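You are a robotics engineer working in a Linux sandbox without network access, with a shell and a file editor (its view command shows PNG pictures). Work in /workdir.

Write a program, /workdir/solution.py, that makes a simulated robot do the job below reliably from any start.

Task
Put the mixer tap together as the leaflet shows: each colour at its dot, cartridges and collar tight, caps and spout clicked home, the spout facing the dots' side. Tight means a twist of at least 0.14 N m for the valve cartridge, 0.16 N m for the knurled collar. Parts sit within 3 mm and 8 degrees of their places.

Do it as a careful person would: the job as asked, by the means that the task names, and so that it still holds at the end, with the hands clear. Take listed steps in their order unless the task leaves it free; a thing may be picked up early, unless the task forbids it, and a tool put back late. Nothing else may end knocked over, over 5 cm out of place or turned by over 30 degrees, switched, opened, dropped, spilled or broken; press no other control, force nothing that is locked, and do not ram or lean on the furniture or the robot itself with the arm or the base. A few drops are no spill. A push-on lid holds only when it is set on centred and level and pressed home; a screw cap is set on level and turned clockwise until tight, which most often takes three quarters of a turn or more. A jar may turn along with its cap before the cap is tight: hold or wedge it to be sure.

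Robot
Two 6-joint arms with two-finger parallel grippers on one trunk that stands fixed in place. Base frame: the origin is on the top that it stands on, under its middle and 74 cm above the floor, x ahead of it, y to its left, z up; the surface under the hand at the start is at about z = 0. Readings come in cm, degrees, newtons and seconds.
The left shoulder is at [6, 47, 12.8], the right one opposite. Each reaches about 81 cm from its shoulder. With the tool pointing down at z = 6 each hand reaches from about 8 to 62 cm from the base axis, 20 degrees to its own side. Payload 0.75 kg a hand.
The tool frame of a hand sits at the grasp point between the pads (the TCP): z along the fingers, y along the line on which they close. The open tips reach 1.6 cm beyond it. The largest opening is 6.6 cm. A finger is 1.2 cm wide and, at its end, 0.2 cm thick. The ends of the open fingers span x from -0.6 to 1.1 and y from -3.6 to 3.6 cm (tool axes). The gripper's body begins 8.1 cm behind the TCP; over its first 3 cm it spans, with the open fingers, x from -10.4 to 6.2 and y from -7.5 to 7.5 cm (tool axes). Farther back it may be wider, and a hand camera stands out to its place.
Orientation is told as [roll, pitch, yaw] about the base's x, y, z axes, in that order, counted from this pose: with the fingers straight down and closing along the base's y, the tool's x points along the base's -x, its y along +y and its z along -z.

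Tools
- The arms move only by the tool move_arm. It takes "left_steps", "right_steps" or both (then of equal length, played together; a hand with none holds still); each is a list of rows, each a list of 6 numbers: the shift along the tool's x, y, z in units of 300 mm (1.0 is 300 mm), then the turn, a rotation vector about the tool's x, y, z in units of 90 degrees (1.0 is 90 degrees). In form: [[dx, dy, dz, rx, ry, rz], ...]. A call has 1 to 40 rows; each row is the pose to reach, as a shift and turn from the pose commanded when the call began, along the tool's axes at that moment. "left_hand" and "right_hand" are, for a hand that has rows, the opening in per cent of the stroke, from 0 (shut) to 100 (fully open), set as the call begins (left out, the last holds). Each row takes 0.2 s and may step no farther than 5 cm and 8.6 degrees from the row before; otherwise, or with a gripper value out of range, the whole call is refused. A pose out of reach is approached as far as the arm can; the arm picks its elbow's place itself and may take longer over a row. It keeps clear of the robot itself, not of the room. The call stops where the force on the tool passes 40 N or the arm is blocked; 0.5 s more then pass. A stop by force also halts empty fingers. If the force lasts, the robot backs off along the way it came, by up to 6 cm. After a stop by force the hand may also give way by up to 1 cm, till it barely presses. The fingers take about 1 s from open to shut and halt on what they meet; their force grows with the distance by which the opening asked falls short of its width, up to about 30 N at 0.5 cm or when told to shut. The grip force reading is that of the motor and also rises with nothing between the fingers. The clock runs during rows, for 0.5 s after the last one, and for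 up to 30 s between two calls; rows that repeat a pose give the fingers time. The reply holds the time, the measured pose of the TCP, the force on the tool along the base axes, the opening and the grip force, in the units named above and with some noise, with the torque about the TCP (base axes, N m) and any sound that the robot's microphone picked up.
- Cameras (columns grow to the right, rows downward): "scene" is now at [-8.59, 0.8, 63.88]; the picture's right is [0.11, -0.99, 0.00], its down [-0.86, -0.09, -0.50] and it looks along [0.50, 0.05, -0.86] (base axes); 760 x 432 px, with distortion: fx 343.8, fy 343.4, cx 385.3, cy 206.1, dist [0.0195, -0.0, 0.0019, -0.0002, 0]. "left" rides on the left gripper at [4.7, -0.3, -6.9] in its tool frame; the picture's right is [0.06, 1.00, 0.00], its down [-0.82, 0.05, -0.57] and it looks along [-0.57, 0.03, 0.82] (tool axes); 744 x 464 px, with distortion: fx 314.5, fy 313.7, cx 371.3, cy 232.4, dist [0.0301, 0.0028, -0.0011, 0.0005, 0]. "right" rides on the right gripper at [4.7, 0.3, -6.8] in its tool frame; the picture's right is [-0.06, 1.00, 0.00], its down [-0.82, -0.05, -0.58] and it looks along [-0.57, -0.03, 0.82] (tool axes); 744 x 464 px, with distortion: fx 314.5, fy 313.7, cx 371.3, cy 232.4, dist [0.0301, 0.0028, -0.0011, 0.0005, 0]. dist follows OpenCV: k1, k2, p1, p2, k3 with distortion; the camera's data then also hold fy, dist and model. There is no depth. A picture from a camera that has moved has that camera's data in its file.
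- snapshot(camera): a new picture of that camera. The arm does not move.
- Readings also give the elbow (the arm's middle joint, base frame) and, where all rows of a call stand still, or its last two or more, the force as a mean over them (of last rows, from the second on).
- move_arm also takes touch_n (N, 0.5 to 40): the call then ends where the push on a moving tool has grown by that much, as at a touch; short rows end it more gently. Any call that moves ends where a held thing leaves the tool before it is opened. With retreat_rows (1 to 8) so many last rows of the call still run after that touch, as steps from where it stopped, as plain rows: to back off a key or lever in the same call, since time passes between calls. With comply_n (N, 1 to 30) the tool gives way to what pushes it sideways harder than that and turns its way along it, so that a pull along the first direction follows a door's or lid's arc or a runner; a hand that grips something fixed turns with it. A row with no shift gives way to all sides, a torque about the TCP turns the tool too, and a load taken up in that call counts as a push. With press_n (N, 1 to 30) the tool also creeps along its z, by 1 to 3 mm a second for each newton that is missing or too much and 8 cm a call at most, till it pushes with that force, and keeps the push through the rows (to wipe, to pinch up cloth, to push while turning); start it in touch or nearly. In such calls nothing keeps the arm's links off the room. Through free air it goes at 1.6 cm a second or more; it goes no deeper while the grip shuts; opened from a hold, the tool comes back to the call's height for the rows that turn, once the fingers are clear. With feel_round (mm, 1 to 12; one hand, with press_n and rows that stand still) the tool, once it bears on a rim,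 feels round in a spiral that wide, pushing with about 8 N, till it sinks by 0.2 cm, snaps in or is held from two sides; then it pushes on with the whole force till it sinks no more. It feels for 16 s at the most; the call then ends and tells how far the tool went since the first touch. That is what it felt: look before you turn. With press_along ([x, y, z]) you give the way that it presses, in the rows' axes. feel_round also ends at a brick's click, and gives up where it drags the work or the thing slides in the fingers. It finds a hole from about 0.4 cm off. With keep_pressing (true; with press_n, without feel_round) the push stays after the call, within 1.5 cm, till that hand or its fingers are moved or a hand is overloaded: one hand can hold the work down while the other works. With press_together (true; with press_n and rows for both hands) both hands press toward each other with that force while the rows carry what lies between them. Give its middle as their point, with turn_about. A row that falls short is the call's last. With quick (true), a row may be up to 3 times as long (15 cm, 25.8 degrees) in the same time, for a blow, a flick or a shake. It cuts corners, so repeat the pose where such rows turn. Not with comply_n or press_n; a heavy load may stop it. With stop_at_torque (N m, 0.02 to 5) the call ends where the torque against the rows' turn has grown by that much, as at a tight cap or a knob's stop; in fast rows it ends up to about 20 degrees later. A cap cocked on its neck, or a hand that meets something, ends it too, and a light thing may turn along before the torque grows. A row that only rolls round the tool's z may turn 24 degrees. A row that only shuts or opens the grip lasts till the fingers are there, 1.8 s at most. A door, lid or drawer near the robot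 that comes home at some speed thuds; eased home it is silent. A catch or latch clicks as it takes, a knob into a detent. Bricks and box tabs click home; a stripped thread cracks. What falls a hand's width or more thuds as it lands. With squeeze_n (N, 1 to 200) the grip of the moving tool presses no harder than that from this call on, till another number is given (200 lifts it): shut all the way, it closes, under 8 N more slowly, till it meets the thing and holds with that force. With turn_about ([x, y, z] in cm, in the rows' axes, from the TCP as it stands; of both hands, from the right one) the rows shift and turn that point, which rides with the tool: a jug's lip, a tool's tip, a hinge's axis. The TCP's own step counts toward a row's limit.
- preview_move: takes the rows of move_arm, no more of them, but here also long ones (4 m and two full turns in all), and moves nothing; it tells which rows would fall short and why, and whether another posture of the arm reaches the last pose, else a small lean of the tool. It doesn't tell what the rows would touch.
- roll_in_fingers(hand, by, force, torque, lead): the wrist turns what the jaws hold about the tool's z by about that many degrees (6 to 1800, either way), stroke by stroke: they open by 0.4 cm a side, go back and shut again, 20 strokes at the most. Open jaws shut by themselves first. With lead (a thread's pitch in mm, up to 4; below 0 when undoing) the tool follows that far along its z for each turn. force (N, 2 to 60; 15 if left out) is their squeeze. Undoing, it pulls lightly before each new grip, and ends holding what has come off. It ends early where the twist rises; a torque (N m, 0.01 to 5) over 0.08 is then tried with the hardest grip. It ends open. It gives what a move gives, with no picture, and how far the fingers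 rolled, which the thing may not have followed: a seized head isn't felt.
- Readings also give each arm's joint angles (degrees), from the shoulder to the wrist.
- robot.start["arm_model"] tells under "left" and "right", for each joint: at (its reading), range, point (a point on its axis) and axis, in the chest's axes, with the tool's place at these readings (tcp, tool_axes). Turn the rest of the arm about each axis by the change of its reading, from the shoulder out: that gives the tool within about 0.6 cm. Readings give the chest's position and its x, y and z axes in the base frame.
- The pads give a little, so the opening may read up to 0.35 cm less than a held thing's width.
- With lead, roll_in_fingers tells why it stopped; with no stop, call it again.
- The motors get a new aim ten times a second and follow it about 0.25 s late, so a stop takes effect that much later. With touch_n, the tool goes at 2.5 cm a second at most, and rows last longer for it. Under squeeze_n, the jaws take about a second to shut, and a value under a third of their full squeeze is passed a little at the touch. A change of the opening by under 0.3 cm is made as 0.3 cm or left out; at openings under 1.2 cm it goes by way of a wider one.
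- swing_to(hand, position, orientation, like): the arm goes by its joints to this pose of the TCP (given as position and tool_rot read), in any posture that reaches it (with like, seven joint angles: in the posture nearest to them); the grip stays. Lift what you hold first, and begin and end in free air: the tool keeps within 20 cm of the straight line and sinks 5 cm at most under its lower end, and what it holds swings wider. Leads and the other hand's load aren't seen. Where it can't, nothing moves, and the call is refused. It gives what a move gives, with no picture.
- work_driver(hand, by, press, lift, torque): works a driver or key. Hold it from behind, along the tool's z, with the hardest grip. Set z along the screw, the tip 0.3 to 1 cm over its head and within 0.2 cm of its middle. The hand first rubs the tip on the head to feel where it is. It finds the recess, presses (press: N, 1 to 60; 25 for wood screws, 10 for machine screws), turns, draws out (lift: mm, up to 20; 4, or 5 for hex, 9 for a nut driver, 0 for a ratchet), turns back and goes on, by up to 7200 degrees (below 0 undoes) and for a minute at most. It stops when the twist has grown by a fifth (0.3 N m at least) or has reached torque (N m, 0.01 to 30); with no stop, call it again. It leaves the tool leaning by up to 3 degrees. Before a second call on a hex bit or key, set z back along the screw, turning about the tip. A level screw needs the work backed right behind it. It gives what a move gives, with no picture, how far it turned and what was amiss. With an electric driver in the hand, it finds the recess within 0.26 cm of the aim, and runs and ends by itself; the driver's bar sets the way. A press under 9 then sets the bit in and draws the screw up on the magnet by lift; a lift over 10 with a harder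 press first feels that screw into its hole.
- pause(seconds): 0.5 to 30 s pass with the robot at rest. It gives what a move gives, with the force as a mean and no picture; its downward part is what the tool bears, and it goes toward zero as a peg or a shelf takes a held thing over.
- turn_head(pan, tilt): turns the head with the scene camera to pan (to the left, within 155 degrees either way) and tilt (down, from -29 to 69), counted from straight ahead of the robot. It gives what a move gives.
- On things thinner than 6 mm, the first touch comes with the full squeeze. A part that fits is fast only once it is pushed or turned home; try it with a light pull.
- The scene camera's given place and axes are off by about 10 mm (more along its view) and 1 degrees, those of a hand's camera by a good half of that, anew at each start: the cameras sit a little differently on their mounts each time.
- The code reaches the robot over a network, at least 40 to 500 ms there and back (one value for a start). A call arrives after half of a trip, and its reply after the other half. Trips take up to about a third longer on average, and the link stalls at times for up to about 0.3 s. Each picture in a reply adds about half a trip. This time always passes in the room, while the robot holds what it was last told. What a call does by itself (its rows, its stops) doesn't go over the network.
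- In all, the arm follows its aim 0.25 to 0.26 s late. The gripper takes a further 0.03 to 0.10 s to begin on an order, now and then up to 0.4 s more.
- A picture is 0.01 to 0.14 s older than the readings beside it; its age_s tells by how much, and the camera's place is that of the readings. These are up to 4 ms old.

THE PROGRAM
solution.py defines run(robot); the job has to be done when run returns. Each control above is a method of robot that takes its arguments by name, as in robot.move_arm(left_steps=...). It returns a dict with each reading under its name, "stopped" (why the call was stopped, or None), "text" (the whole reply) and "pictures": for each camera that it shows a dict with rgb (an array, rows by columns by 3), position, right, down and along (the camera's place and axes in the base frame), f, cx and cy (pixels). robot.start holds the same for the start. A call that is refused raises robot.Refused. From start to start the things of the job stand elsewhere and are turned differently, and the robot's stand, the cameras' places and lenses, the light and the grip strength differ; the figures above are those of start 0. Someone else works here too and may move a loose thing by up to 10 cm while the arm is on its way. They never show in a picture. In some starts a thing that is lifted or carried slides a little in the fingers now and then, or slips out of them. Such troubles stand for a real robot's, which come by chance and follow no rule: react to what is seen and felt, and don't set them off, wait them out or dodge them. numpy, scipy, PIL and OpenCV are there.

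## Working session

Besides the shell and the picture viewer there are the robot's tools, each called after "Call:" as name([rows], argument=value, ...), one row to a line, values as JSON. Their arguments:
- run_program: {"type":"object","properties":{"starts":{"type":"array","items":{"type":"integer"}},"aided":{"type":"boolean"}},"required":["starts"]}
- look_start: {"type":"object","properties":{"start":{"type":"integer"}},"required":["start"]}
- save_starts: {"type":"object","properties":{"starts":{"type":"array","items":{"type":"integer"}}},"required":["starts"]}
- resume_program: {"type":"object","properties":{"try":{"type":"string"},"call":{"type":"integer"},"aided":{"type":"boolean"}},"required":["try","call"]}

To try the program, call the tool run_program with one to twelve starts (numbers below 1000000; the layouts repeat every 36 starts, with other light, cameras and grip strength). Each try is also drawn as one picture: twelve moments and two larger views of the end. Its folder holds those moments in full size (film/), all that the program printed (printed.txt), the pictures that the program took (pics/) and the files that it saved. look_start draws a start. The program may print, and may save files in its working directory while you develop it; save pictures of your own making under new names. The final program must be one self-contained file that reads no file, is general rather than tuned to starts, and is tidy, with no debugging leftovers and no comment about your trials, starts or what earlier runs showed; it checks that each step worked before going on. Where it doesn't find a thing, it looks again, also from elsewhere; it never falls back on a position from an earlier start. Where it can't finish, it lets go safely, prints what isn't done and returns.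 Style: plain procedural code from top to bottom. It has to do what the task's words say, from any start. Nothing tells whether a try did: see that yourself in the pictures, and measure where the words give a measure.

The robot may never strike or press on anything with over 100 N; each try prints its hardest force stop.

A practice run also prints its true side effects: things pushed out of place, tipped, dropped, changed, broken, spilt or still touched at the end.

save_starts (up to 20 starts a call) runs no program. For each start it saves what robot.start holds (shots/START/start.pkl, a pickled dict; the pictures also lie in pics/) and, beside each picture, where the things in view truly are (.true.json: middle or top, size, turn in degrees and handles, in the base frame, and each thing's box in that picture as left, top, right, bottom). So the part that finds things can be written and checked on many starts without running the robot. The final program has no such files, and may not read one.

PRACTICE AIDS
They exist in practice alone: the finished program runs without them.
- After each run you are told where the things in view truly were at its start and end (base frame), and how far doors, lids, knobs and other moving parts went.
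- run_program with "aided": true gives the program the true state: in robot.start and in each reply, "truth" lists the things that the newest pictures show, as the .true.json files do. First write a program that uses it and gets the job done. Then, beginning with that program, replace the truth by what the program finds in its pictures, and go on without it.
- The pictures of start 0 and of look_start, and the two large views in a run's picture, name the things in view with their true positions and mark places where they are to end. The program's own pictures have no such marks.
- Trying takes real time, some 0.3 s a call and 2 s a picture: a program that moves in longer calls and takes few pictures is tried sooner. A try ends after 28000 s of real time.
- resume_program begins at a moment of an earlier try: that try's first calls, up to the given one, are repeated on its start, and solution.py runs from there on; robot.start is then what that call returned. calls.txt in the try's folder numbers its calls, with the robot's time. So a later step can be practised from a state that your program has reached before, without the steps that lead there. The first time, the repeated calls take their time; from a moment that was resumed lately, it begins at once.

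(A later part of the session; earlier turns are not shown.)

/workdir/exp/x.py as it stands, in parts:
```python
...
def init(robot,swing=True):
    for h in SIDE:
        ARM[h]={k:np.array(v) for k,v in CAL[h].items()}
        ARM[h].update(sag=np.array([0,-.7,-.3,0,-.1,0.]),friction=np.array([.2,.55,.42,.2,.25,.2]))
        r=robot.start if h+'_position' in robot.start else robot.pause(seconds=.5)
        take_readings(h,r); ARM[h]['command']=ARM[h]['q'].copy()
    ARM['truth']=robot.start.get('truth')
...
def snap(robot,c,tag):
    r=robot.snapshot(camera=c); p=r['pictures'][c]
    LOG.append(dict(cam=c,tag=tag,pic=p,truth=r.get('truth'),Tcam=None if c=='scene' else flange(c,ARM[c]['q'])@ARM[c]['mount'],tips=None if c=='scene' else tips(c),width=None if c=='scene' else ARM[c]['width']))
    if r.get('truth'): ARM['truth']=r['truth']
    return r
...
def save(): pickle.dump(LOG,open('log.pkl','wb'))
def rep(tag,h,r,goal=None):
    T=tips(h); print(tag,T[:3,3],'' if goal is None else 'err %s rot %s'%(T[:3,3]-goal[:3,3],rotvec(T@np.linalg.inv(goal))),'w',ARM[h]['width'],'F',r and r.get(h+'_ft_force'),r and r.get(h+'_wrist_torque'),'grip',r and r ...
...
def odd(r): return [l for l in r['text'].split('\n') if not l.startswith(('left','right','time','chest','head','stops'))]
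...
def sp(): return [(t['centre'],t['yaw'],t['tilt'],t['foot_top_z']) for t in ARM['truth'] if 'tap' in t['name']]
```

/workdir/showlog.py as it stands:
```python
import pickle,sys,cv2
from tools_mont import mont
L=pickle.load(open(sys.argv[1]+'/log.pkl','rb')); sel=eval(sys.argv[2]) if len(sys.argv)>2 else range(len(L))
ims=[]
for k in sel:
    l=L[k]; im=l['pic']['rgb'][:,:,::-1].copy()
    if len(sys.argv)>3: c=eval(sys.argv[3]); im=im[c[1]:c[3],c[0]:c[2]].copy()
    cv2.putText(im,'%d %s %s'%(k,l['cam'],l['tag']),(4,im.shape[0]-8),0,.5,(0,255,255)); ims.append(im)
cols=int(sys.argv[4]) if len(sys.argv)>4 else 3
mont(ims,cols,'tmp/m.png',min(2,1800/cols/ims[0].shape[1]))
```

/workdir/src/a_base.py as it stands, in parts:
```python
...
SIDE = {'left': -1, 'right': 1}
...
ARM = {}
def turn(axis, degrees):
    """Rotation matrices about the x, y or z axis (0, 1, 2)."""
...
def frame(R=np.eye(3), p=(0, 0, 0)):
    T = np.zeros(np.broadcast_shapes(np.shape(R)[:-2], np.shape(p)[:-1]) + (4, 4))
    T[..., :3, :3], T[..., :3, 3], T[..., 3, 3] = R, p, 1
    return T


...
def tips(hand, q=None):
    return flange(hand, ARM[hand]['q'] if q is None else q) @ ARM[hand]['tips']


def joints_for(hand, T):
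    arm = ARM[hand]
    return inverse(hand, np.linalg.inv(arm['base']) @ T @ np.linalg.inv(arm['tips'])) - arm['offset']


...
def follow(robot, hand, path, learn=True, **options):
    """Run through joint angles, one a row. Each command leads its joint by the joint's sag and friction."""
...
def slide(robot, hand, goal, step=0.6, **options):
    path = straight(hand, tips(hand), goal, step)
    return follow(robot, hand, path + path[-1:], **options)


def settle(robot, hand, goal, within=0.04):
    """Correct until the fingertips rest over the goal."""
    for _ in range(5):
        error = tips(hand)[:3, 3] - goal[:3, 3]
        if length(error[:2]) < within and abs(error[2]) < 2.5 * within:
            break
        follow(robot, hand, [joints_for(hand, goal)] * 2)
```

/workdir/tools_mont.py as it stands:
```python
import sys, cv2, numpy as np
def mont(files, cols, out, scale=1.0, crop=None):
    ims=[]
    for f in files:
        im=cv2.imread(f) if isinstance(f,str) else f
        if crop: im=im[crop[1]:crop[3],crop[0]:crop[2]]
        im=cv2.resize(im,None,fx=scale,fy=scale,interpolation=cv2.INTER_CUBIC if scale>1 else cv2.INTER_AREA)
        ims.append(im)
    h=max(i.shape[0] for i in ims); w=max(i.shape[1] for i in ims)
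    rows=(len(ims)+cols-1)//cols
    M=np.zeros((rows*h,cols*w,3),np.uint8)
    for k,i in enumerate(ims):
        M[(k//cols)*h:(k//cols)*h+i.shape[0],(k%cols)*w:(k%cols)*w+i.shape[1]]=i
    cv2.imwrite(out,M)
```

View /workdir/start0/pics/000_scene.png

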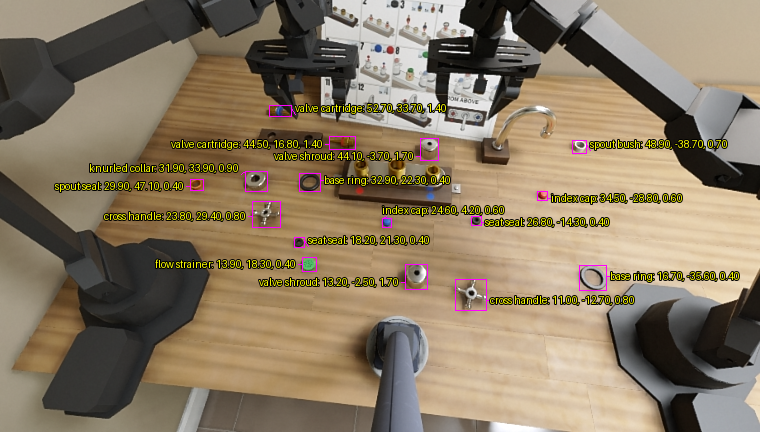

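```bash
cd /workdir; python - <<'E'
import pickle
L=pickle.load(open('runs/020_start0/log.pkl','rb'))
print([(k,l['cam'],l['tag']) for k,l in enumerate(L)])
E
tail -1 runs/020_start0/calls.txt; cat ba.py; cat kin.py; cat fing2.py; cat geo.py
```

```text
[(0, 'left', 'r'), (1, 'left', 'r'), (2, 'left', 'r'), (3, 'left', 'r'), (4, 'left', 'r'), (5, 'left', 'r'), (6, 'left', 'r'), (7, 'left', 'r'), (8, 'left', 'r'), (9, 'left', 'r'), (10, 'left', 'r'), (11, 'left', 'r'), (12, 'left', 'r'), (13, 'left', 'r'), (14, 'left', 'r'), (15, 'left', 'r'), (16, 'left', 'r'), (17, 'left', 'r'), (18, 'left', 'r'), (19, 'left', 'r'), (20, 'left', 'done'), (21, 'right', 'spout'), (22, 'right', 'at'), (23, 'right', 'shut'), (24, 'right', 'up'), (25, 'right', 'over'), (26, 'right', 'pre'), (27, 'left', 'pre'), (28, 'scene', 'pre')]
845 1248.2 s snapshot
import pickle,sys,numpy as np,cv2
from scipy.spatial.transform import Rotation as Rot
from scipy.optimize import least_squares
from scipy.sparse import lil_matrix
np.set_printoptions(precision=2,suppress=True,linewidth=200)
def Kof(p): return np.array([[p['f'],0,p['cx']],[0,p['fy'],p['cy']],[0,0,1]])
def und(p,uv): return cv2.undistortPoints(np.array(uv,float).reshape(-1,1,2),Kof(p),np.array(p['dist'],float)).reshape(-1,2)
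def camR(p):
    M=np.array([p['right'],p['down'],p['along']]).T; U,_,V=np.linalg.svd(M); return U@V
def main(run):
    D=pickle.load(open(run+'/log.pkl','rb')); L=[l for l in D['log'] if l['cam']!='scene' and l['tag'] in('p','back')]
    sift=cv2.SIFT_create(4000,contrastThreshold=0.008,edgeThreshold=8,enable_precise_upscale=True)
    F=[]
    mask={}
    for h in ('left','right'):
        m=np.percentile([l['pic']['rgb'].max(2) for l in L if l['cam']==h],70,axis=0)<75
        mask[h]=(cv2.dilate(m.astype(np.uint8),np.ones((17,17)))==0).astype(np.uint8)
    for l in L:
        g=cv2.cvtColor(l['pic']['rgb'],cv2.COLOR_RGB2GRAY)
        k,d=sift.detectAndCompute(g,mask[l['cam']]); d=np.sqrt(d/d.sum(1,keepdims=True))
        F.append((und(l['pic'],[x.pt for x in k]),d))
    R=[camR(l['pic']) for l in L]; C=[np.array(l['pic']['position']) for l in L]
    par={}
    def find(a):
        while par.setdefault(a,a)!=a: a=par[a]
        return a
    for i in range(len(L)):
        for j in range(i):
            S=F[i][1]@F[j][1].T; b=S.argmax(1); s=np.partition(S,-2,1)[:,-2:]
            d=np.sqrt(np.maximum(2-2*s,1e-9)); ok=(d[:,1]<0.72*d[:,0])&(S.argmax(0)[b]==np.arange(len(b)))
            a=np.nonzero(ok)[0]; b=b[a]
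            if len(a)<15: continue
            ra=np.c_[F[i][0][a],np.ones(len(a))]@R[i].T; rb=np.c_[F[j][0][b],np.ones(len(a))]@R[j].T
            def hit(c,r):
                t0=np.where(r[:,2]<-.01,-c[2]/r[:,2],1e3); n=np.array([.78,0,-.62]); t1=(np.array([60,0,13.3])-c)@n/(r@n); t1[t1<0]=1e3
                t=np.minimum(t0,t1); return c+r*t[:,None],t
            pa,ta=hit(C[i],ra); pb,tb=hit(C[j],rb); ok=np.linalg.norm(pa-pb,axis=1)<.12*(ta+tb)
            a,b=a[ok],b[ok]
            if len(a)<15: continue
            E,m=cv2.findEssentialMat(F[i][0][a],F[j][0][b],np.eye(3),cv2.RANSAC,.999,1/314)
            if m is None or m.sum()<15: continue
            for x,y in zip(a[m[:,0]>0],b[m[:,0]>0]): par[find((i,x))]=find((j,y))
    tr={}
    for k in list(par): tr.setdefault(find(k),[]).append(k)
    tr=[t for t in tr.values() if len(t)>=4 and len({x[0] for x in t})==len(t) and np.ptp([C[x[0]] for x in t],axis=0).max()>4]
    # landmarks: coloured parts
    from lm import landmarks
    LM=[(i,p,uv) for i,l in enumerate(L) for p,uv in landmarks(l,D['start']['truth'],mask[l['cam']])]
    print('tracks',len(tr),'landmark obs',len(LM))
    X=[]
    for t in tr:
        A=np.zeros((3,3));b=np.zeros(3)
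        for i,k in t:
            r=R[i]@np.r_[F[i][0][k],1]; r/=np.linalg.norm(r); M=np.eye(3)-np.outer(r,r); A+=M;b+=M@C[i]
        i,k=t[0]; p,_=hit(C[i],(R[i]@np.r_[F[i][0][k],1])[None]); X.append(p[0])
    X=np.array(X); ci=np.array([i for t in tr for i,k in t]); pi=np.array([n for n,t in enumerate(tr) for _ in t]); uv=np.array([F[i][0][k] for t in tr for i,k in t])
    nfree=len(X); X=np.r_[X,[p for _,p,_ in LM]]; ci=np.r_[ci,[i for i,_,_ in LM]]; pi=np.r_[pi,nfree+np.arange(len(LM))]; uv=np.r_[uv,[und(L[i]['pic'],[u])[0] for i,_,u in LM]]
    R=np.array(R);C=np.array(C);R_=R.copy();C_=C.copy();n=len(L)
    for it in range(40):
        sc=max(20*.75**it,.5)
        P=np.einsum('nji,nj->ni',R[ci],X[pi]-C[ci]); P[:,2]=np.maximum(P[:,2],3); r=(P[:,:2]/P[:,2:]-uv)*314
        e=np.linalg.norm(r,axis=1); w=1/(1+(e/np.where(pi>=nfree,max(sc,1.5),sc))**2)
        Jp=np.zeros((len(P),2,3)); Jp[:,0,0]=Jp[:,1,1]=314/P[:,2]; Jp[:,:,2]=-314*P[:,:2]/P[:,2:]**2
        JX=Jp@R[ci].transpose(0,2,1); d=X[pi]-C[ci]
        Jc=np.concatenate([-JX,np.cross(JX,d[:,None,:])],2)
        U=np.zeros((n,6,6));np.add.at(U,ci,w[:,None,None]*Jc.transpose(0,2,1)@Jc)
        gc=np.zeros((n,6));np.add.at(gc,ci,np.einsum('n,nij,ni->nj',w,Jc,r))
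        pw=np.r_[[1/4]*3,[1/.1**2]*3]
        U+=np.diag(pw); gc+=pw*np.c_[C-C_,Rot.from_matrix(R@R_.transpose(0,2,1)).as_rotvec()]
        V=np.zeros((len(X),3,3));np.add.at(V,pi,w[:,None,None]*JX.transpose(0,2,1)@JX); V+=np.eye(3)*.05; V[nfree:]+=np.eye(3)*1e9
        gp=np.zeros((len(X),3));np.add.at(gp,pi,np.einsum('n,nij,ni->nj',w,JX,r))
        W=np.zeros((len(X),n,6,3)); W[pi,ci]=w[:,None,None]*Jc.transpose(0,2,1)@JX; W=W.reshape(len(X),6*n,3)
        Vi=np.linalg.inv(V); Y=W@Vi
        S=-Y.transpose(1,0,2).reshape(6*n,-1)@W.transpose(1,0,2).reshape(6*n,-1).T
        for i in range(n): S[6*i:6*i+6,6*i:6*i+6]+=U[i]
        dc=-np.linalg.solve(S,gc.ravel()-np.einsum('pij,pj->i',Y,gp))
        X=X-np.einsum('pij,pj->pi',Vi,gp+np.einsum('pij,i->pj',W,dc)); dc=dc.reshape(n,6)
        C=C+dc[:,:3]; R=Rot.from_rotvec(dc[:,3:]).as_matrix()@R
    print('median px',np.median(e),'lm',np.median(e[pi>=nfree]))
    cov=np.linalg.inv(S)*.16
    for i,l in enumerate(L):
        l['true']=(C[i],R[i]); l['cov']=cov[6*i:6*i+6,6*i:6*i+6]; l['n']=int(((ci==i)&(e<1)).sum())
    t=X[:nfree]; t=t[abs(t[:,2])<.5]; print('table z',np.median(t[:,2]),len(t))
    D['log']=[l for l in D['log']]; D['X']=X
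    pickle.dump(D,open(run+'/ba.pkl','wb'))
if __name__=='__main__': main(sys.argv[1])
from ba import *
J=[0,1,3,4,5,6]
def chain(am,q,extra=None):
    # returns tool pose in chest axes + joint points/axes
    Rm=np.eye(3); t=np.zeros(3); pts=[];axs=[]
    for k,j in enumerate(J):
        a=np.array(am['axis'][j]); a=a/np.linalg.norm(a); p=np.array(am['point'][j])
        pts.append(Rm@p+t); axs.append(Rm@a)
        r=Rot.from_rotvec(a*np.radians(q[k]-am['at'][j])).as_matrix()
        t=t+Rm@(p-r@p); Rm=Rm@r
    return Rm@np.array(am['tcp'])+t+[0,0,12.8],Rm@np.array(am['tool_axes']).T,np.array(pts)+[0,0,12.8],np.array(axs)
if __name__=='__main__':
  for run in sys.argv[1:]:
    D=pickle.load(open(run+'/ba.pkl','rb'))
    for h in('left','right'):
        L=[l for l in D['log'] if l['cam']==h and 'true' in l and l['n']>40]; am=D['start']['arm_model'][h]
        A={};Y=[];fkerr=[]
        for l in L:
            q=np.array(l['rd'][h+'_joint angles'])[J]; p,Rt,pts,axs=chain(am,q)
            fkerr.append(p-l['rd'][h+'_position'])
            C,R=l['true']; C_=np.array(l['pic']['position']); R_=camR(l['pic'])
            Y.append(np.r_[C-C_,Rot.from_matrix(R@R_.T).as_rotvec(degrees=True)])
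            tw=lambda a,pt: np.r_[np.cross(a,C_-pt)*np.pi/180,a]
            def add(n,v): A.setdefault(n,[]).append(v)
            for k in range(3): add('mt%d'%k,np.r_[Rt[:,k],0,0,0]); add('mr%d'%k,np.r_[0,0,0,Rt[:,k]])
            for k in range(3): add('bt%d'%k,np.eye(6)[k]); add('br%d'%k,tw(np.eye(3)[k],pts[0]))
            for k in range(5): add('off%d'%k,tw(axs[k],pts[k]))
            ms=[((pts[1]+pts[2])/2,.8),((pts[2]+pts[4])/2,.8),(pts[4]+(p-pts[4])*.4,.9)]
            for k,i0 in((1,0),(2,1),(3,2),(4,2)):
                tau=sum(np.cross(c-pts[k],[0,0,-9.81*m])@axs[k]/100 for c,m in ms[i0:]); add('g%d'%k,tw(axs[k],pts[k])*tau)
            for k in range(6): add('s%d'%k,tw(axs[k],pts[k])*np.radians(q[k]-[50,15,80,0,85,20][k]))
            for k in range(3): add('tr%d'%k,tw(np.eye(3)[k],p))
            for k in range(3):
                for j in range(3): add('p%d%d'%(k,j),tw(np.eye(3)[k],p)*(p[j]-[30,15*(h=='left')*2-15,15][j])/30)
        Y=np.array(Y); W=np.r_[[1/.04]*3,[1/.08]*3]
        print(run,h,len(L),'fk err',np.abs(fkerr).max(0))
        for sets in (['m'],['m','off'],['m','off','g'],['m','off','b'],['m','off','g','b'],['m','off','g','s'],['m','off','g','b','s'],['m','tr','bt'],['m','tr','bt','p'],['m','off','g','tr']):
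            names=[n for n in A if any(n.startswith(s) for s in sets)]
            M=np.stack([np.array(A[n]) for n in names],2)
            x=np.linalg.lstsq(np.r_[(M*W[:,None]).reshape(-1,len(names)),np.eye(len(names))/2],np.r_[(Y*W).ravel(),np.zeros(len(names))],rcond=None)[0]
            r=Y-M@x; print('  ',sets,r.std(0),' '.join('%s=%.2f'%z for z in zip(names,x)) if sets in(['m','off','g'],['m','off','g','b']) else '')
from fing import *
for d,(s,h) in zip(data,[(s,h) for s in (0,1,7) for h in SG]):
    D=pickle.load(open(f'runs/006_start{s}/cal.pkl','rb')); l=[l for l in D['log'] if l['cam']==h][0]; d['M0']=l['M']; d['name']=(s,h)
# per finger: outer edge (2 pts), tip edge (2 pts), inner far edge (2 pts); y is outward from the pad plane
g0=np.array([[.9,.2,1.6],[2.0,1.7,-1.6],[.9,0,1.6],[-.15,0,1.6],[-.15,0,1.6],[-1.2,.3,-1.6]]); g0=np.array([g0,g0])
def pts(g,w):
    out=[];tan=[]
    for f,s in enumerate((-1,1)):
        m=np.array([1,s,1]); o=np.array([0,s*w/2,0])
        for e,(lo,hi,n) in enumerate(((.06,1,16),(.2,.85,8),(.06,1,16))):
            a,b=g[f,2*e]*m+o,g[f,2*e+1]*m+o; t=np.linspace(lo,hi,n)[:,None]; out.append(a+(b-a)*t); tan.append(np.tile((b-a)*s*(-1 if e==0 else 1),(n,1)))
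    return np.concatenate(out),np.concatenate(tan)
def cam(d,x): return TW([0,0,0,0,0,x[6]])@TW(x[:6])@d['M']
def search(d,im,Tc,P,Tn,rng):
    uv=pj(d['pic'],Tc,P); t=pj(d['pic'],Tc,P+Tn*1e-3)-uv; t/=np.linalg.norm(t,axis=1)[:,None]; n=np.c_[t[:,1],-t[:,0]]
    o=np.arange(-rng,rng+.01,.25); S=samp(cv2.GaussianBlur(im,(0,0),1.0),uv[:,None]+o[None,:,None]*n[:,None])
    G=-np.gradient(np.exp(S),axis=1); G=cv2.GaussianBlur(G,(9,1),2); k=G[:,1:-1].argmax(1)+1; i=np.arange(len(k)); a,b,c=G[i,k-1],G[i,k],G[i,k+1]
    off=o[k]+.25*np.clip(.5*(a-c)/(a-2*b+c-1e-9),-1,1)
    return uv+off[:,None]*n,n,b
g=g0.copy(); X=np.zeros((6,7))
for d,x in zip(data,X):
    Rr=d['M0'][:3,:3]@d['M'][:3,:3].T; x[6]=Rot.from_matrix(Rr).as_rotvec(degrees=True)[2]
for rng in (30,20,12,8,5,3,3):
    obs=[]
    for k,d in enumerate(data):
        for im,w in d['ims'][:(1 if rng>25 else 3 if rng>4 else 4)]:
            P,Tn=pts(g,w); q,n,b=search(d,im,cam(d,X[k]),P,Tn,rng); ok=(b>.5)&(q[:,0]>2)&(q[:,0]<741)&(q[:,1]<461); obs.append((k,w,q,n,ok))
    def f(v):
        G=v[:36].reshape(2,6,3); Y=v[36:].reshape(6,7); r=[((G-g0)/np.array([1,1,1.])).ravel()*.3,(G[:,:,2]-g0[:,:,2])[:,[1,5]].ravel()*100,(G[:,2,:]-G[:,0,:])[:,[0,2]].ravel()*30,(G[:,3]-G[:,4]).ravel()*100,(Y/[.05,.05,.05,.1,.1,.1,10]).ravel()]
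        for k,w,q,n,ok in obs: r.append((((pj(data[k]['pic'],cam(data[k],Y[k]),pts(G,w)[0])-q)*n).sum(1)*ok))
        return np.concatenate(r)
    s=least_squares(f,np.r_[g.ravel(),X.ravel()],loss='cauchy',f_scale=max(rng/6,.5),max_nfev=15); g=s.x[:36].reshape(2,6,3); X=s.x[36:].reshape(6,7)
    print(rng,np.median(abs(s.fun[100:])))
np.set_printoptions(precision=3)
print(g);print(X)
for k,d in enumerate(data):
    E=np.linalg.inv(d['M0'])@cam(d,X[k]); print(d['name'],E[:3,3],Rot.from_matrix(E[:3,:3]).as_rotvec(degrees=True))
pickle.dump((g,X),open('tmp/fing.pkl','wb'))
ims=[]
for k in (0,3):
  d=data[k]
  for im,w in d['ims'][:4:2]:
    im=cv2.cvtColor(np.clip((im-3.3)*110,0,255).astype(np.uint8),cv2.COLOR_GRAY2BGR)
    for u in pj(d['pic'],cam(d,X[k]),pts(g,w)[0]): cv2.circle(im,(int(u[0]*16),int(u[1]*16)),16,(0,0,255),-1,cv2.LINE_AA,4)
    ims.append(im)
mont(ims,2,'tmp/m2.png',1.2)
from ba import *
def Rz(a): c,s=np.cos(a),np.sin(a); return np.array([[c,-s,0],[s,c,0],[0,0,1]])
def Ry(a): c,s=np.cos(a),np.sin(a); return np.array([[c,0,s],[0,1,0],[-s,0,c]])
def T(R=np.eye(3),p=(0,0,0)): M=np.eye(4);M[:3,:3]=R;M[:3,3]=p;return M
def TW(v): return T(Rot.from_rotvec(np.radians(v[3:])).as_matrix(),v[:3])
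SG={'left':-1,'right':1}
def fk(h,q):
    s=SG[h]; q=np.radians(q); A=Rz(s*q[0]); F=A@Ry(q[1]+q[2]); R=F@Rz(s*q[3])@Ry(q[4])@Rz(s*q[5])
    return T(R,[6,-47*s,12.8]+(A@Ry(q[1]+np.radians(11.23)))[:,2]*30.585+F[:,2]*30+R[:,2]*19.97)
def refine(h,q,Tt):
    f=lambda x:(lambda M:np.r_[(M[:3,3]-Tt[:3,3])/.01,Rot.from_matrix(M[:3,:3]@Tt[:3,:3].T).as_rotvec(degrees=True)/.03,(x-q)/.03])(fk(h,x))
    return least_squares(f,q).x
def rd(l):
    h=l['cam']; q=np.array(l['rd'][h+'_joint angles'])[[0,1,3,4,5,6]]
    Tt=T(Rot.from_euler('xyz',l['rd'][h+'_tool_rot'],degrees=True).as_matrix()@np.diag([-1,1,-1]),l['rd'][h+'_position'])
    return refine(h,q,Tt),Tt,T(camR(l['pic']),l['pic']['position'])
def model(h,x,l):
    if 'q' not in l: l['q'],l['Tt'],l['Tc']=rd(l); l['M']=np.linalg.inv(fk(h,l['q']))@l['Tc']
    S=T(p=[6,-47*SG[h],12.8]); Tt=S@TW(x[:6])@np.linalg.inv(S)@fk(h,l['q']+x[6:12])
    return Tt,Tt@TW(x[12:18])@l['M']
def fit(D):
    out={}
    for h in SG:
        L=[l for l in D['log'] if l['cam']==h and 'true' in l and l['n']>25]
        for l in L: l['W']=np.linalg.cholesky(np.linalg.inv(l['cov']+np.diag([.02**2]*3+[.0005**2]*3))).T
        def f(x):
            r=[x/np.r_[[.5]*3,[.7]*3,1,1,1,3,2,.01,[1]*3,[4]*3]]
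            for l in L:
                Tc=model(h,x,l)[1]; r.append(l['W']@np.r_[Tc[:3,3]-l['true'][0],Rot.from_matrix(Tc[:3,:3]@l['true'][1].T).as_rotvec()])
            return np.concatenate(r)
        s=least_squares(f,np.zeros(18),loss='soft_l1'); out[h]=s.x; print(h,s.x,np.median(abs(s.fun)))
    return out
def pj(pic,Tc,X):
    P=(np.asarray(X,float)-Tc[:3,3])@Tc[:3,:3]; u=P[...,:2]/P[...,2:]; k=pic['dist']; r=(u**2).sum(-1); x,y=u[...,0],u[...,1]; g=1+k[0]*r+k[1]*r*r
    return np.stack([(x*g+2*k[2]*x*y+k[3]*(r+2*x*x))*pic['f']+pic['cx'],(y*g+2*k[3]*x*y+k[2]*(r+2*y*y))*pic['fy']+pic['cy']],-1)
def rect(pic,Tc,o,ex,ey,w,h,ppc,grid=1):
    u,v=np.meshgrid(np.arange(int(w*ppc))/ppc-w/2,np.arange(int(h*ppc))/ppc-h/2)
    m=pj(pic,Tc,np.array(o)+u[...,None]*ex+v[...,None]*ey).astype(np.float32)
    im=cv2.remap(pic['rgb'],m[...,0],m[...,1],cv2.INTER_CUBIC)[:,:,::-1].copy()
    if grid:
        for a in np.arange(-int(w/2/grid),int(w/2/grid)+1)*grid:
            for b in np.arange(-int(h/2/grid),int(h/2/grid)+1)*grid:
                cv2.circle(im,(int(round((a+w/2)*ppc)),int(round((b+h/2)*ppc))),2 if a==0 or b==0 else 1,(255,0,255),-1)
    return im
if __name__=='__main__':
    for s in (0,1,7):
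        D=pickle.load(open(f'runs/006_start{s}/ba.pkl','rb')); D['cal']=fit(D)
        for l in D['log']:
            if l['cam']!='scene': l['Ttool'],l['Tcam']=model(l['cam'],D['cal'][l['cam']],l)
        pickle.dump(D,open(f'runs/006_start{s}/cal.pkl','wb'))
        if s==0:
            E=pickle.load(open('runs/005_start0/log.pkl','rb'))
            for l in E['log']: l['Ttool'],l['Tcam']=model(l['cam'],D['cal'][l['cam']],l)
            pickle.dump(E,open('runs/005_start0/cal.pkl','wb'))
            print(np.std([np.r_[l['M'][:3,3],Rot.from_matrix(l['M'][:3,:3]).as_rotvec(degrees=True)] for l in D['log'] if l['cam']=='left'],axis=0)*10)
```

```bash
cd /workdir; python showlog.py runs/020_start0 '[21,23,25,26,27,28]' '(0,0,744,464)' 2
```

```text
(no output)
```

View /workdir/tmp/m.png

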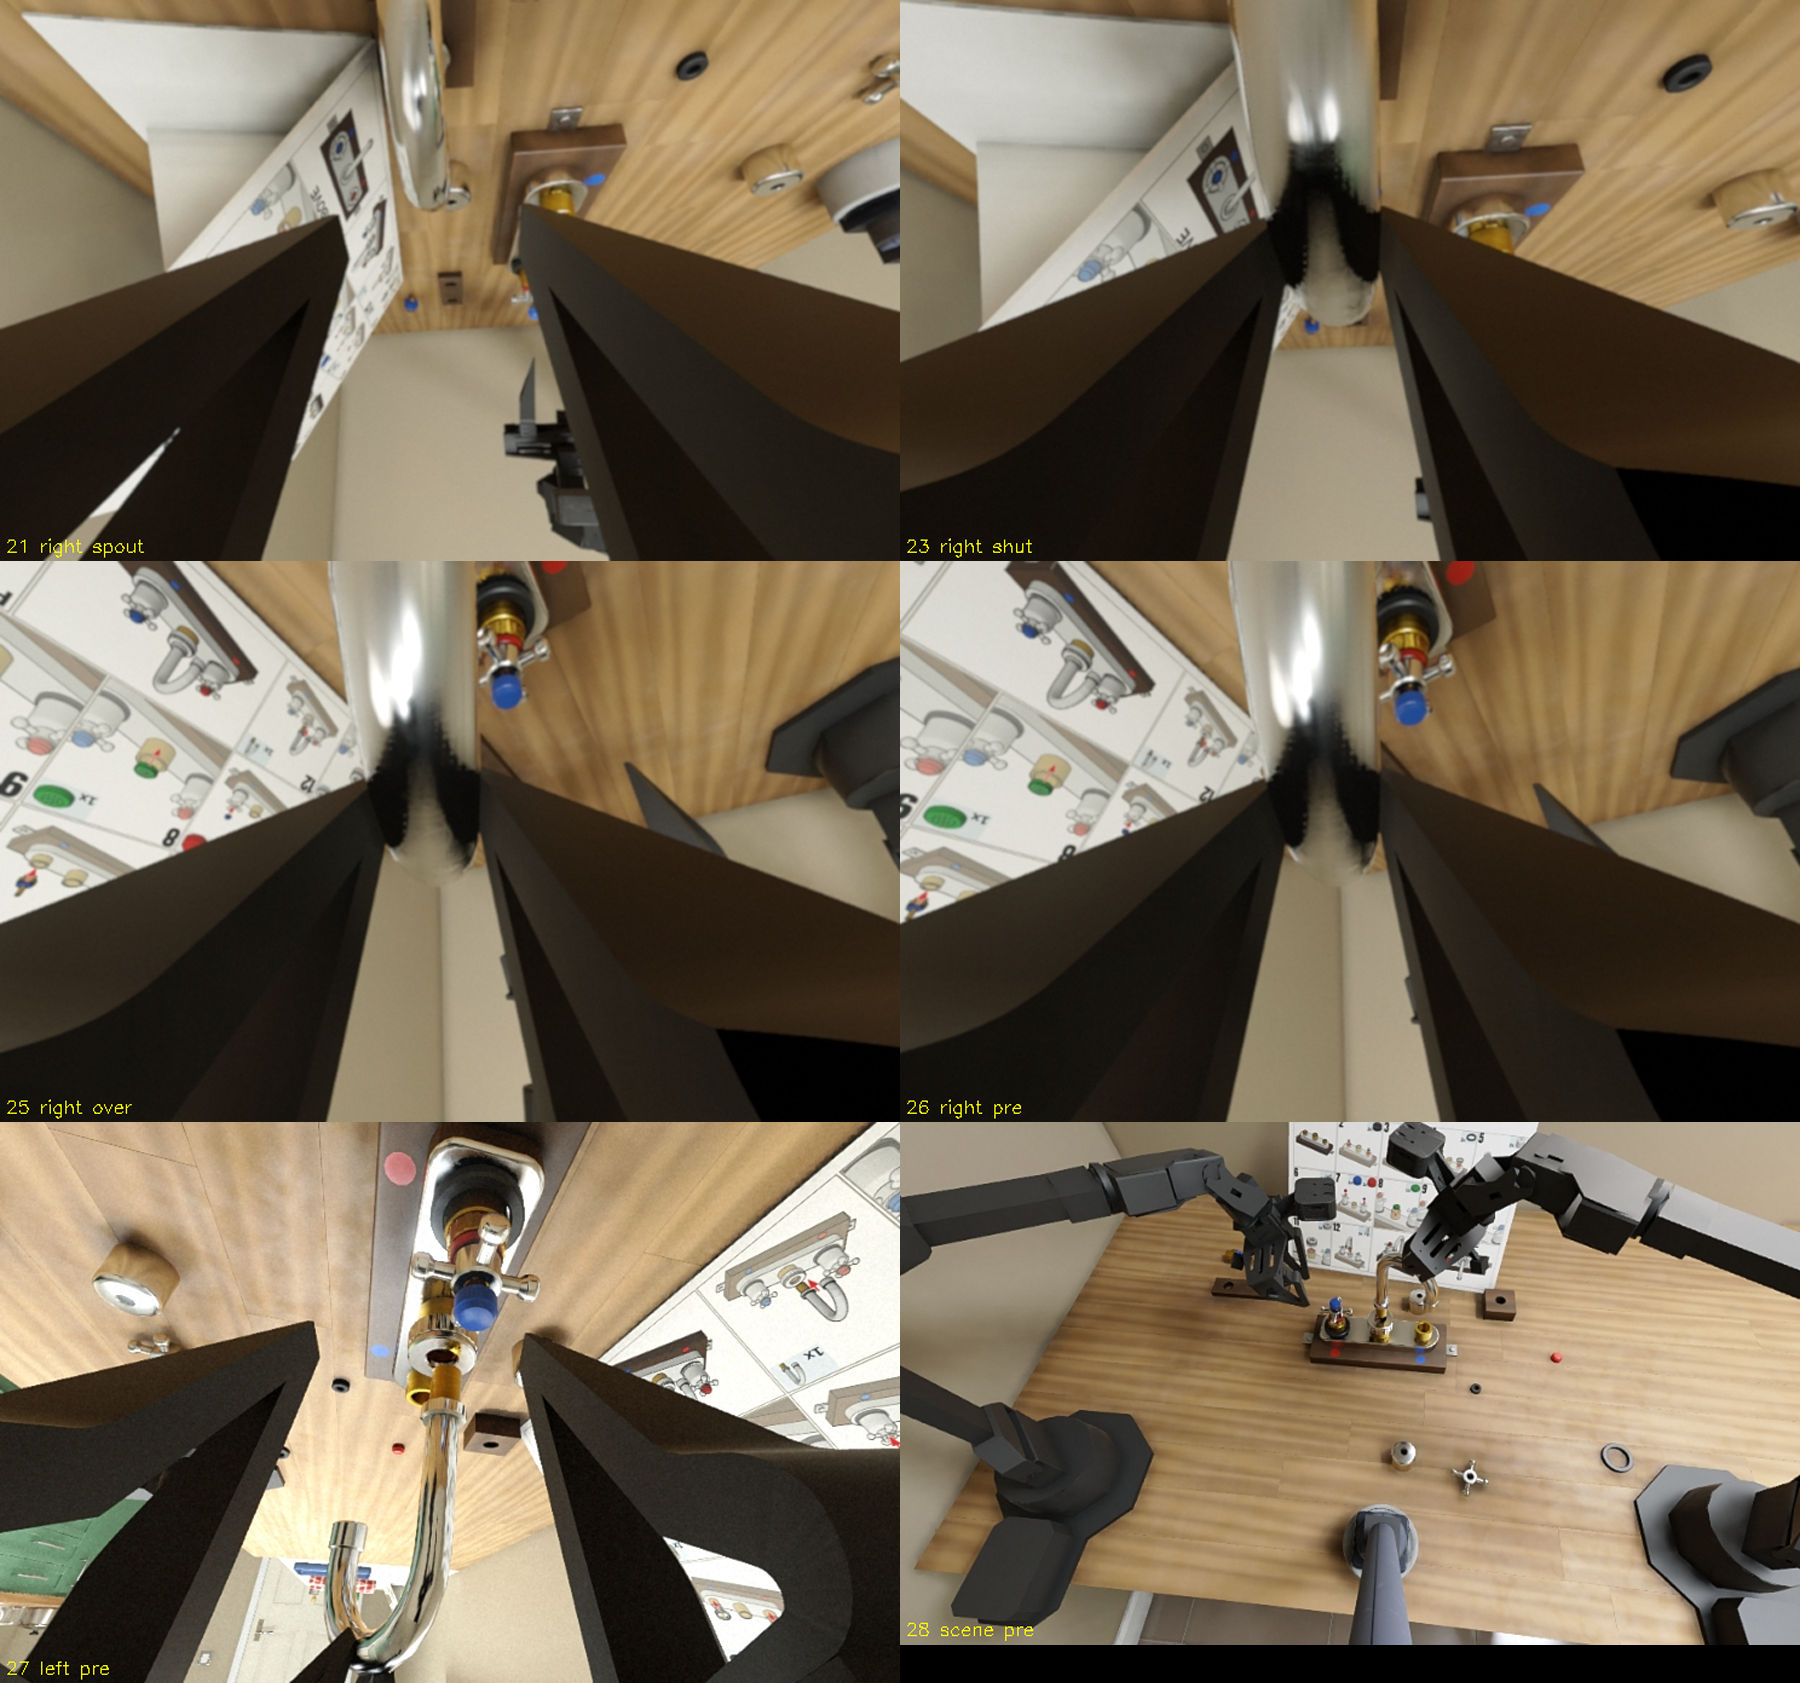

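```bash
cd /workdir; cat > exp/m10.py <<'E'
def run(robot):
    init(robot); h='right'
    for a in SIDE: ARM[a]['tips']=ARM[a]['tips']@frame(p=[0,0,-.07])
    X=np.array([[.8504,.0047,-.5261,3.8835],[.0039,-1,-.0026,.1057],[-.5261,.0002,-.8504,14.221],[0,0,0,1]])
    G=lambda z,a=-120:frame(turn(2,a),[34.42,3.04,z])@np.linalg.inv(X)
    slide(robot,h,G(9.5)); slide(robot,h,G(8.5)); settle(robot,h,G(8.5)); snap(robot,'left','pre'); snap(robot,h,'pre'); print(sp())
    for z in np.arange(8.2,4.7,-.3):
        r=follow(robot,h,[joints_for(h,G(z))]*2,learn=False); rep('z%.1f'%z,h,r,G(z)); snap(robot,'left','z%.1f'%z); print(sp(),odd(r))
        if r[h+'_ft_force'][2]>9: break
    snap(robot,'scene','in')
    save()
E
cat src/a_base.py exp/cal0.py exp/x.py exp/m10.py > solution.py
```

```text
(no output)
```

Call:
resume_program(try="020_start0", call=845, aided=true)

```text
start 0: the program ran to its end; ended at 1272 s after 24 calls; force stops 0; side effects: mixer spout is still touched; picture: runs/021_start0/film.png
truly, at the start (base frame, cm): seat seal middle [18.2, 21.3, 0.4], turned 157.0 degrees; base ring middle [32.9, 22.3, 0.4], turned 90.0 degrees; valve shroud middle [44.1, -3.7, 1.7], turned -103.0 degrees; cross handle middle [23.8, 29.4, 0.8], turned 92.0 degrees; seat seal middle [26.8, -14.3, 0.4], turned -156.0 degrees; base ring middle [16.7, -35.6, 0.4], turned -61.0 degrees; valve shroud middle [13.2, -2.5, 1.7], turned 75.0 degrees; cross handle middle [11.0, -12.7, 0.8], turned 168.0 degrees; flow strainer middle [13.9, 18.3, 0.4], turned -99.0 degrees; spout bush middle [48.9, -38.7, 0.7], turned -160.0 degrees; spout seal middle [29.9, 47.1, 0.4], turned -31.0 degrees; valve cartridge middle [44.5, 16.8, 1.4], turned 87.0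 degrees; index cap middle [34.5, -28.8, 0.6], turned -41.0 degrees; valve cartridge middle [52.7, 33.7, 1.4], turned -101.0 degrees; index cap middle [24.6, 4.2, 0.6], turned -70.0 degrees; knurled collar middle [31.9, 33.9, 0.9], turned -108.0 degrees
truly, at the end (base frame, cm): base ring middle [34.5, 10.5, 4.8], turned 75.0 degrees; valve shroud middle [44.1, -3.7, 1.7], turned -103.0 degrees; cross handle middle [34.5, 10.5, 8.9], turned 90.0 degrees; seat seal middle [26.8, -14.3, 0.4], turned -156.0 degrees; base ring middle [16.7, -35.6, 0.4], turned -61.0 degrees; valve shroud middle [13.2, -2.5, 1.7], turned 75.0 degrees; cross handle middle [11.0, -12.7, 0.8], turned 168.0 degrees; valve cartridge middle [34.5, 10.5, 8.1], turned -128.0 degrees; index cap middle [34.5, -28.8, 0.6], turned -41.0 degrees; valve cartridge middle [52.7, 33.7, 1.4], turned -101.0 degrees; index cap middle [34.5, 10.5, 11.0], turned -58.0 degrees; knurled collar middle [34.5, 3.0, 7.1], turned 75.0 degrees; tap spout middle [32.4, -0.5, 15.1], turned -30.0 degrees; mixer tap leaflet middle [60.1, 1.6, 13.3], turned -96.0 degrees
[([32.5, -0.7, 16.4], -30.0, 1, [8.5, 24.2]), ([60.1, 1.6, 13.3], -96.0, 0, [0.0, 26.5])]
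z8.2 [32.41 -0.64 22.55] err [ 0.01 -0.01  0.21] rot [0.11 0.07 0.01] w 1.75 F [0.2, -0.4, -0.3] [-0.13, 0.12, 0.01] grip 30.2 
[([32.6, -0.6, 16.4], -30.0, 1, [8.6, 24.3]), ([60.1, 1.6, 13.3], -96.0, 0, [0.0, 26.5])] []
z7.9 [32.44 -0.52 22.48] err [0.03 0.1  0.44] rot [ 0.37 -0.08  0.01] w 1.75 F [0.2, 1.6, 1.4] [-0.15, 0.07, 0.0] grip 30.0 
[([32.6, -0.5, 16.3], -30.0, 1, [8.5, 24.2]), ([60.1, 1.6, 13.3], -96.0, 0, [0.0, 26.5])] []
z7.6 [32.45 -0.56 22.04] err [0.04 0.06 0.3 ] rot [0.19 0.02 0.01] w 1.75 F [1.2, 1.4, 0.9] [-0.12, 0.1, 0.01] grip 30.1 
[([32.6, -0.5, 15.9], -30.0, 1, [8.0, 23.8]), ([60.1, 1.6, 13.3], -96.0, 0, [0.0, 26.5])] []
z7.3 [32.4  -0.55 21.84] err [-0.01  0.07  0.4 ] rot [ 0.28 -0.03  0.01] w 1.75 F [0.5, 1.5, 2.0] [-0.2, 0.13, 0.01] grip 30.3 
[([32.6, -0.5, 15.7], -30.0, 1, [7.8, 23.6]), ([60.1, 1.6, 13.3], -96.0, 0, [0.0, 26.5])] []
z7.0 [32.41 -0.38 21.78] err [0.01 0.24 0.64] rot [ 0.63 -0.22  0.11] w 1.75 F [0.9, 2.3, 6.9] [-0.2, 0.14, 0.03] grip 30.1 
[([32.5, -0.4, 15.7], -30.0, 1, [7.8, 23.5]), ([60.1, 1.6, 13.3], -96.0, 0, [0.0, 26.5])] []
z6.7 [32.42 -0.31 21.77] err [0.01 0.31 0.93] rot [ 1.11 -0.38  0.07] w 1.75 F [0.8, 2.2, 8.0] [-0.07, 0.19, 0.06] grip 29.9 
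[([32.5, -0.3, 15.6], -30.0, 1, [7.7, 23.5]), ([60.1, 1.6, 13.3], -96.0, 0, [0.0, 26.5])] []
z6.4 [32.37 -0.33 21.72] err [-0.04  0.29  1.18] rot [ 1.42 -0.46 -0.08] w 1.75 F [0.3, 2.8, 9.9] [-0.09, 0.28, 0.06] grip 30.3 
[([32.5, -0.4, 15.6], -30.0, 1, [7.7, 23.5]), ([60.1, 1.6, 13.3], -96.0, 0, [0.0, 26.5])] []
```

```bash
cd /workdir; python showlog.py runs/021_start0 '[0,4,5,8]' '(280,100,460,300)' 4;  python - <<'E'
import pickle
L=pickle.load(open('/workdir/runs/021_start0/log.pkl','rb'))
print([t for t in L[-2]['truth'] if 'tap s' in t['name']])
E
```

```text
[{'name': 'tap spout', 'centre': [32.5, -0.4, 15.6], 'size': [2.6, 10.8, 15.6], 'yaw': -30.0, 'tilt': 1, 'foot_top_z': [7.7, 23.5]}]
```

View /workdir/tmp/m.png

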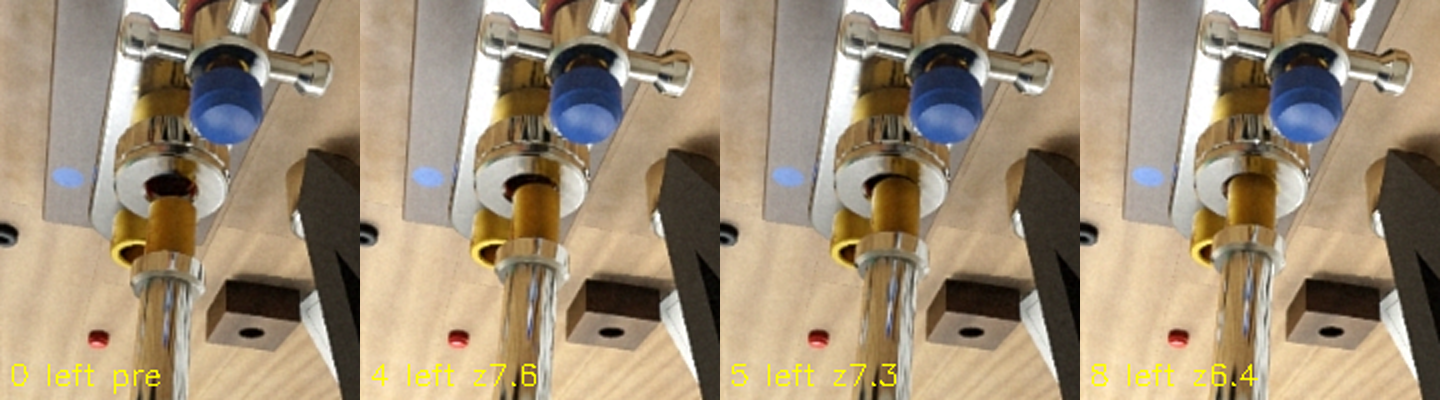

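```bash
cd /workdir; cat > exp/m10.py <<'E'
def run(robot):
    init(robot); h='right'
    for a in SIDE: ARM[a]['tips']=ARM[a]['tips']@frame(p=[0,0,-.07])
    X=np.array([[.8504,.0047,-.5261,3.8835],[.0039,-1,-.0026,.1057],[-.5261,.0002,-.8504,14.221],[0,0,0,1]])
    for d in ([-.1,.2],[-.15,0],[0,.3],[-.2,-.2]):
        G=lambda z,a=-120:frame(turn(2,a),[34.42+d[0],3.04+d[1],z])@np.linalg.inv(X)
        slide(robot,h,G(9.5),learn=False); slide(robot,h,G(8.5),.3); settle(robot,h,G(8.5)); snap(robot,'left','pre'); snap(robot,h,'pre'); print(d,sp()[0])
        for z in np.arange(8.0,4.2,-.5):
            r=slide(robot,h,G(z),.25,learn=False); rep('z%.1f'%z,h,r,G(z)); snap(robot,'left','z%.1f'%z); print(sp()[0],odd(r))
            if r[h+'_ft_force'][2]>9: break
        if z<6: break
    snap(robot,'scene','in')
    save()
E
cat src/a_base.py exp/cal0.py exp/x.py exp/m10.py > solution.py
```

```text
(no output)
```

Call:
resume_program(try="020_start0", call=845, aided=true)

```text
start 0: the program ran to its end; ended at 1302 s after 46 calls; force stops 0; side effects: mixer spout is still touched; picture: runs/022_start0/film.png
truly, at the start (base frame, cm): seat seal middle [18.2, 21.3, 0.4], turned 157.0 degrees; base ring middle [32.9, 22.3, 0.4], turned 90.0 degrees; valve shroud middle [44.1, -3.7, 1.7], turned -103.0 degrees; cross handle middle [23.8, 29.4, 0.8], turned 92.0 degrees; seat seal middle [26.8, -14.3, 0.4], turned -156.0 degrees; base ring middle [16.7, -35.6, 0.4], turned -61.0 degrees; valve shroud middle [13.2, -2.5, 1.7], turned 75.0 degrees; cross handle middle [11.0, -12.7, 0.8], turned 168.0 degrees; flow strainer middle [13.9, 18.3, 0.4], turned -99.0 degrees; spout bush middle [48.9, -38.7, 0.7], turned -160.0 degrees; spout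 seal middle [29.9, 47.1, 0.4], turned -31.0 degrees; valve cartridge middle [44.5, 16.8, 1.4], turned 87.0 degrees; index cap middle [34.5, -28.8, 0.6], turned -41.0 degrees; valve cartridge middle [52.7, 33.7, 1.4], turned -101.0 degrees; index cap middle [24.6, 4.2, 0.6], turned -70.0 degrees; knurled collar middle [31.9, 33.9, 0.9], turned -108.0 degrees
truly, at the end (base frame, cm): base ring middle [34.5, 10.5, 4.8], turned 75.0 degrees; valve shroud middle [44.1, -3.7, 1.7], turned -103.0 degrees; cross handle middle [34.5, 10.5, 8.9], turned 90.0 degrees; seat seal middle [26.8, -14.3, 0.4], turned -156.0 degrees; base ring middle [16.7, -35.6, 0.4], turned -61.0 degrees; valve shroud middle [13.2, -2.5, 1.7], turned 75.0 degrees; cross handle middle [11.0, -12.7, 0.8], turned 168.0 degrees; valve cartridge middle [34.5, 10.5, 8.1], turned -128.0 degrees; index cap middle [34.5, -28.8, 0.6], turned -41.0 degrees; valve cartridge middle [52.7, 33.7, 1.4], turned -101.0 degrees; index cap middle [34.5, 10.5, 11.0], turned -58.0 degrees; knurled collar middle [34.5, 3.0, 7.1], turned 75.0 degrees; tap spout middle [32.5, -0.3, 13.5], turned -30.0 degrees; mixer tap leaflet middle [60.1, 1.6, 13.3], turned -96.0 degrees
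t [-0.02  0.04 -0.14] w 1.75 F [0.6, 0.9, 1.1] [-0.14, 0.08, 0.01] grip 30.0 
([32.5, -0.4, 16.1], -30.0, 1, [8.2, 23.9]) []
z7.5 [32.34 -0.36 21.85] err [0.04 0.06 0.21] rot [ 0.33 -0.15 -0.14] w 1.75 F [3.1, 6.5, 2.7] [-0.17, 0.09, 0.0] grip 29.5 
([32.5, -0.3, 15.7], -30.0, 1, [7.8, 23.6]) []
z7.0 [32.42 -0.22 21.83] err [0.12 0.2  0.69] rot [ 1.02 -0.34 -0.03] w 1.75 F [-0.6, 2.4, 9.9] [-0.16, 0.16, 0.0] grip 29.6 
([32.5, -0.3, 15.7], -30.0, 1, [7.8, 23.6]) []
[-0.15, 0] ([32.4, -0.7, 16.5], -30.0, 2, [8.6, 24.5])
z8.0 [32.23 -0.62 22.29] err [-0.02  0.    0.15] rot [-0.06 -0.23 -0.  ] w 1.75 F [0.4, 1.0, 0.0] [-0.14, 0.03, 0.0] grip 29.8 
([32.3, -0.8, 16.2], -30.0, 2, [8.2, 24.1]) []
z7.5 [32.31 -0.52 22.  ] err [0.05 0.1  0.36] rot [ 0.3  -0.42  0.  ] w 1.75 F [1.1, 1.7, 6.1] [-0.23, 0.07, -0.04] grip 30.5 
([32.4, -0.7, 15.9], -30.0, 2, [7.9, 23.9]) []
z7.0 [32.39 -0.36 22.04] err [0.13 0.26 0.9 ] rot [ 1.  -0.8  0.1] w 1.75 F [0.0, 3.3, 9.5] [-0.21, -0.09, -0.04] grip 29.9 
([32.5, -0.6, 15.9], -30.0, 3, [7.9, 23.9]) []
[0, 0.3] ([32.4, -0.6, 16.4], -30.0, 3, [8.3, 24.5])
z8.0 [32.4  -0.31 22.22] err [-0.    0.01  0.08] rot [-0.02 -0.15  0.05] w 1.75 F [3.9, 7.5, 0.5] [-0.14, 0.06, 0.05] grip 29.8 
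([32.4, -0.6, 16.1], -30.0, 3, [8.0, 24.2]) []
z7.5 [32.43 -0.17 22.09] err [0.02 0.15 0.45] rot [ 0.54  0.02 -0.28] w 1.75 F [-1.4, -1.4, 3.1] [0.07, 0.0, -0.02] grip 30.3 
([32.4, -0.5, 16.0], -30.0, 3, [7.9, 24.1]) []
z7.0 [32.37 -0.27 21.53] err [-0.03  0.05  0.39] rot [ 0.2  -0.18  0.11] w 1.75 F [0.5, 1.5, 1.4] [0.04, 0.03, 0.01] grip 29.8 
([32.4, -0.4, 15.3], -30.0, 2, [7.3, 23.3]) []
z6.5 [32.37 -0.27 20.87] err [-0.03  0.05  0.23] rot [0.19 0.02 0.01] w 1.75 F [0.0, 0.7, 0.8] [-0.14, 0.12, 0.03] grip 30.3 
([32.4, -0.4, 14.7], -30.0, 2, [6.8, 22.7]) []
z6.0 [32.38 -0.29 20.4 ] err [-0.03  0.03  0.26] rot [ 0.15 -0.05 -0.04] w 1.75 F [0.2, 0.6, 0.3] [-0.11, 0.11, 0.03] grip 30.1 
([32.4, -0.4, 14.3], -30.0, 2, [6.3, 22.2]) []
z5.5 [32.39 -0.3  19.96] err [-0.01  0.02  0.32] rot [ 0.03 -0.28 -0.09] w 1.75 F [0.6, 0.8, -0.2] [-0.08, 0.19, 0.01] grip 30.3 
([32.5, -0.4, 13.8], -30.0, 2, [5.8, 21.8]) []
z5.0 [32.41 -0.21 19.56] err [0.01 0.11 0.42] rot [ 0.25 -0.3  -0.04] w 1.75 F [0.4, 1.6, 5.4] [-0.22, 0.07, -0.02] grip 30.1 
([32.5, -0.3, 13.5], -30.0, 2, [5.5, 21.4]) []
z4.5 [32.49 -0.1  19.59] err [0.09 0.22 0.95] rot [ 0.95 -0.68 -0.04] w 1.75 F [-0.4, 1.3, 10.4] [-0.14, 0.04, -0.01] grip 29.9 
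([32.5, -0.3, 13.5], -30.0, 2, [5.4, 21.5]) []
```

```bash
cd /workdir; cat > exp/m10.py <<'E'
def run(robot):
    init(robot); h='right'
    for a in SIDE: ARM[a]['tips']=ARM[a]['tips']@frame(p=[0,0,-.07])
    X=np.array([[.8504,.0047,-.5261,3.8835],[.0039,-1,-.0026,.1057],[-.5261,.0002,-.8504,14.221],[0,0,0,1]])
    G=lambda z,d:frame(turn(2,-120),[34.42+d[0],3.04+d[1],z])@np.linalg.inv(X)
    foot=lambda:(tips(h)@X)[:3,3]-[34.42,3.04,0]
    for d in ([0,0],[-.15,0],[-.3,0],[-.15,.15],[-.15,-.15],[0,-.15],[0,.15],[.15,0],[-.3,.15],[-.3,-.15],[0,0]):
        slide(robot,h,G(9.7,d),learn=False); slide(robot,h,G(8.5,d),.3); settle(robot,h,G(8.5,d)); snap(robot,'left','pre'); f0=foot(); s0=sp()[0]
        r=slide(robot,h,G(7.3,d),.2,learn=False); snap(robot,'left','in'); print(d,f0,s0[0],s0[2],'->',foot(),sp()[0],r[h+'_ft_force'])
    save()
E
cat src/a_base.py exp/cal0.py exp/x.py exp/m10.py > solution.py
```

```text
(no output)
```

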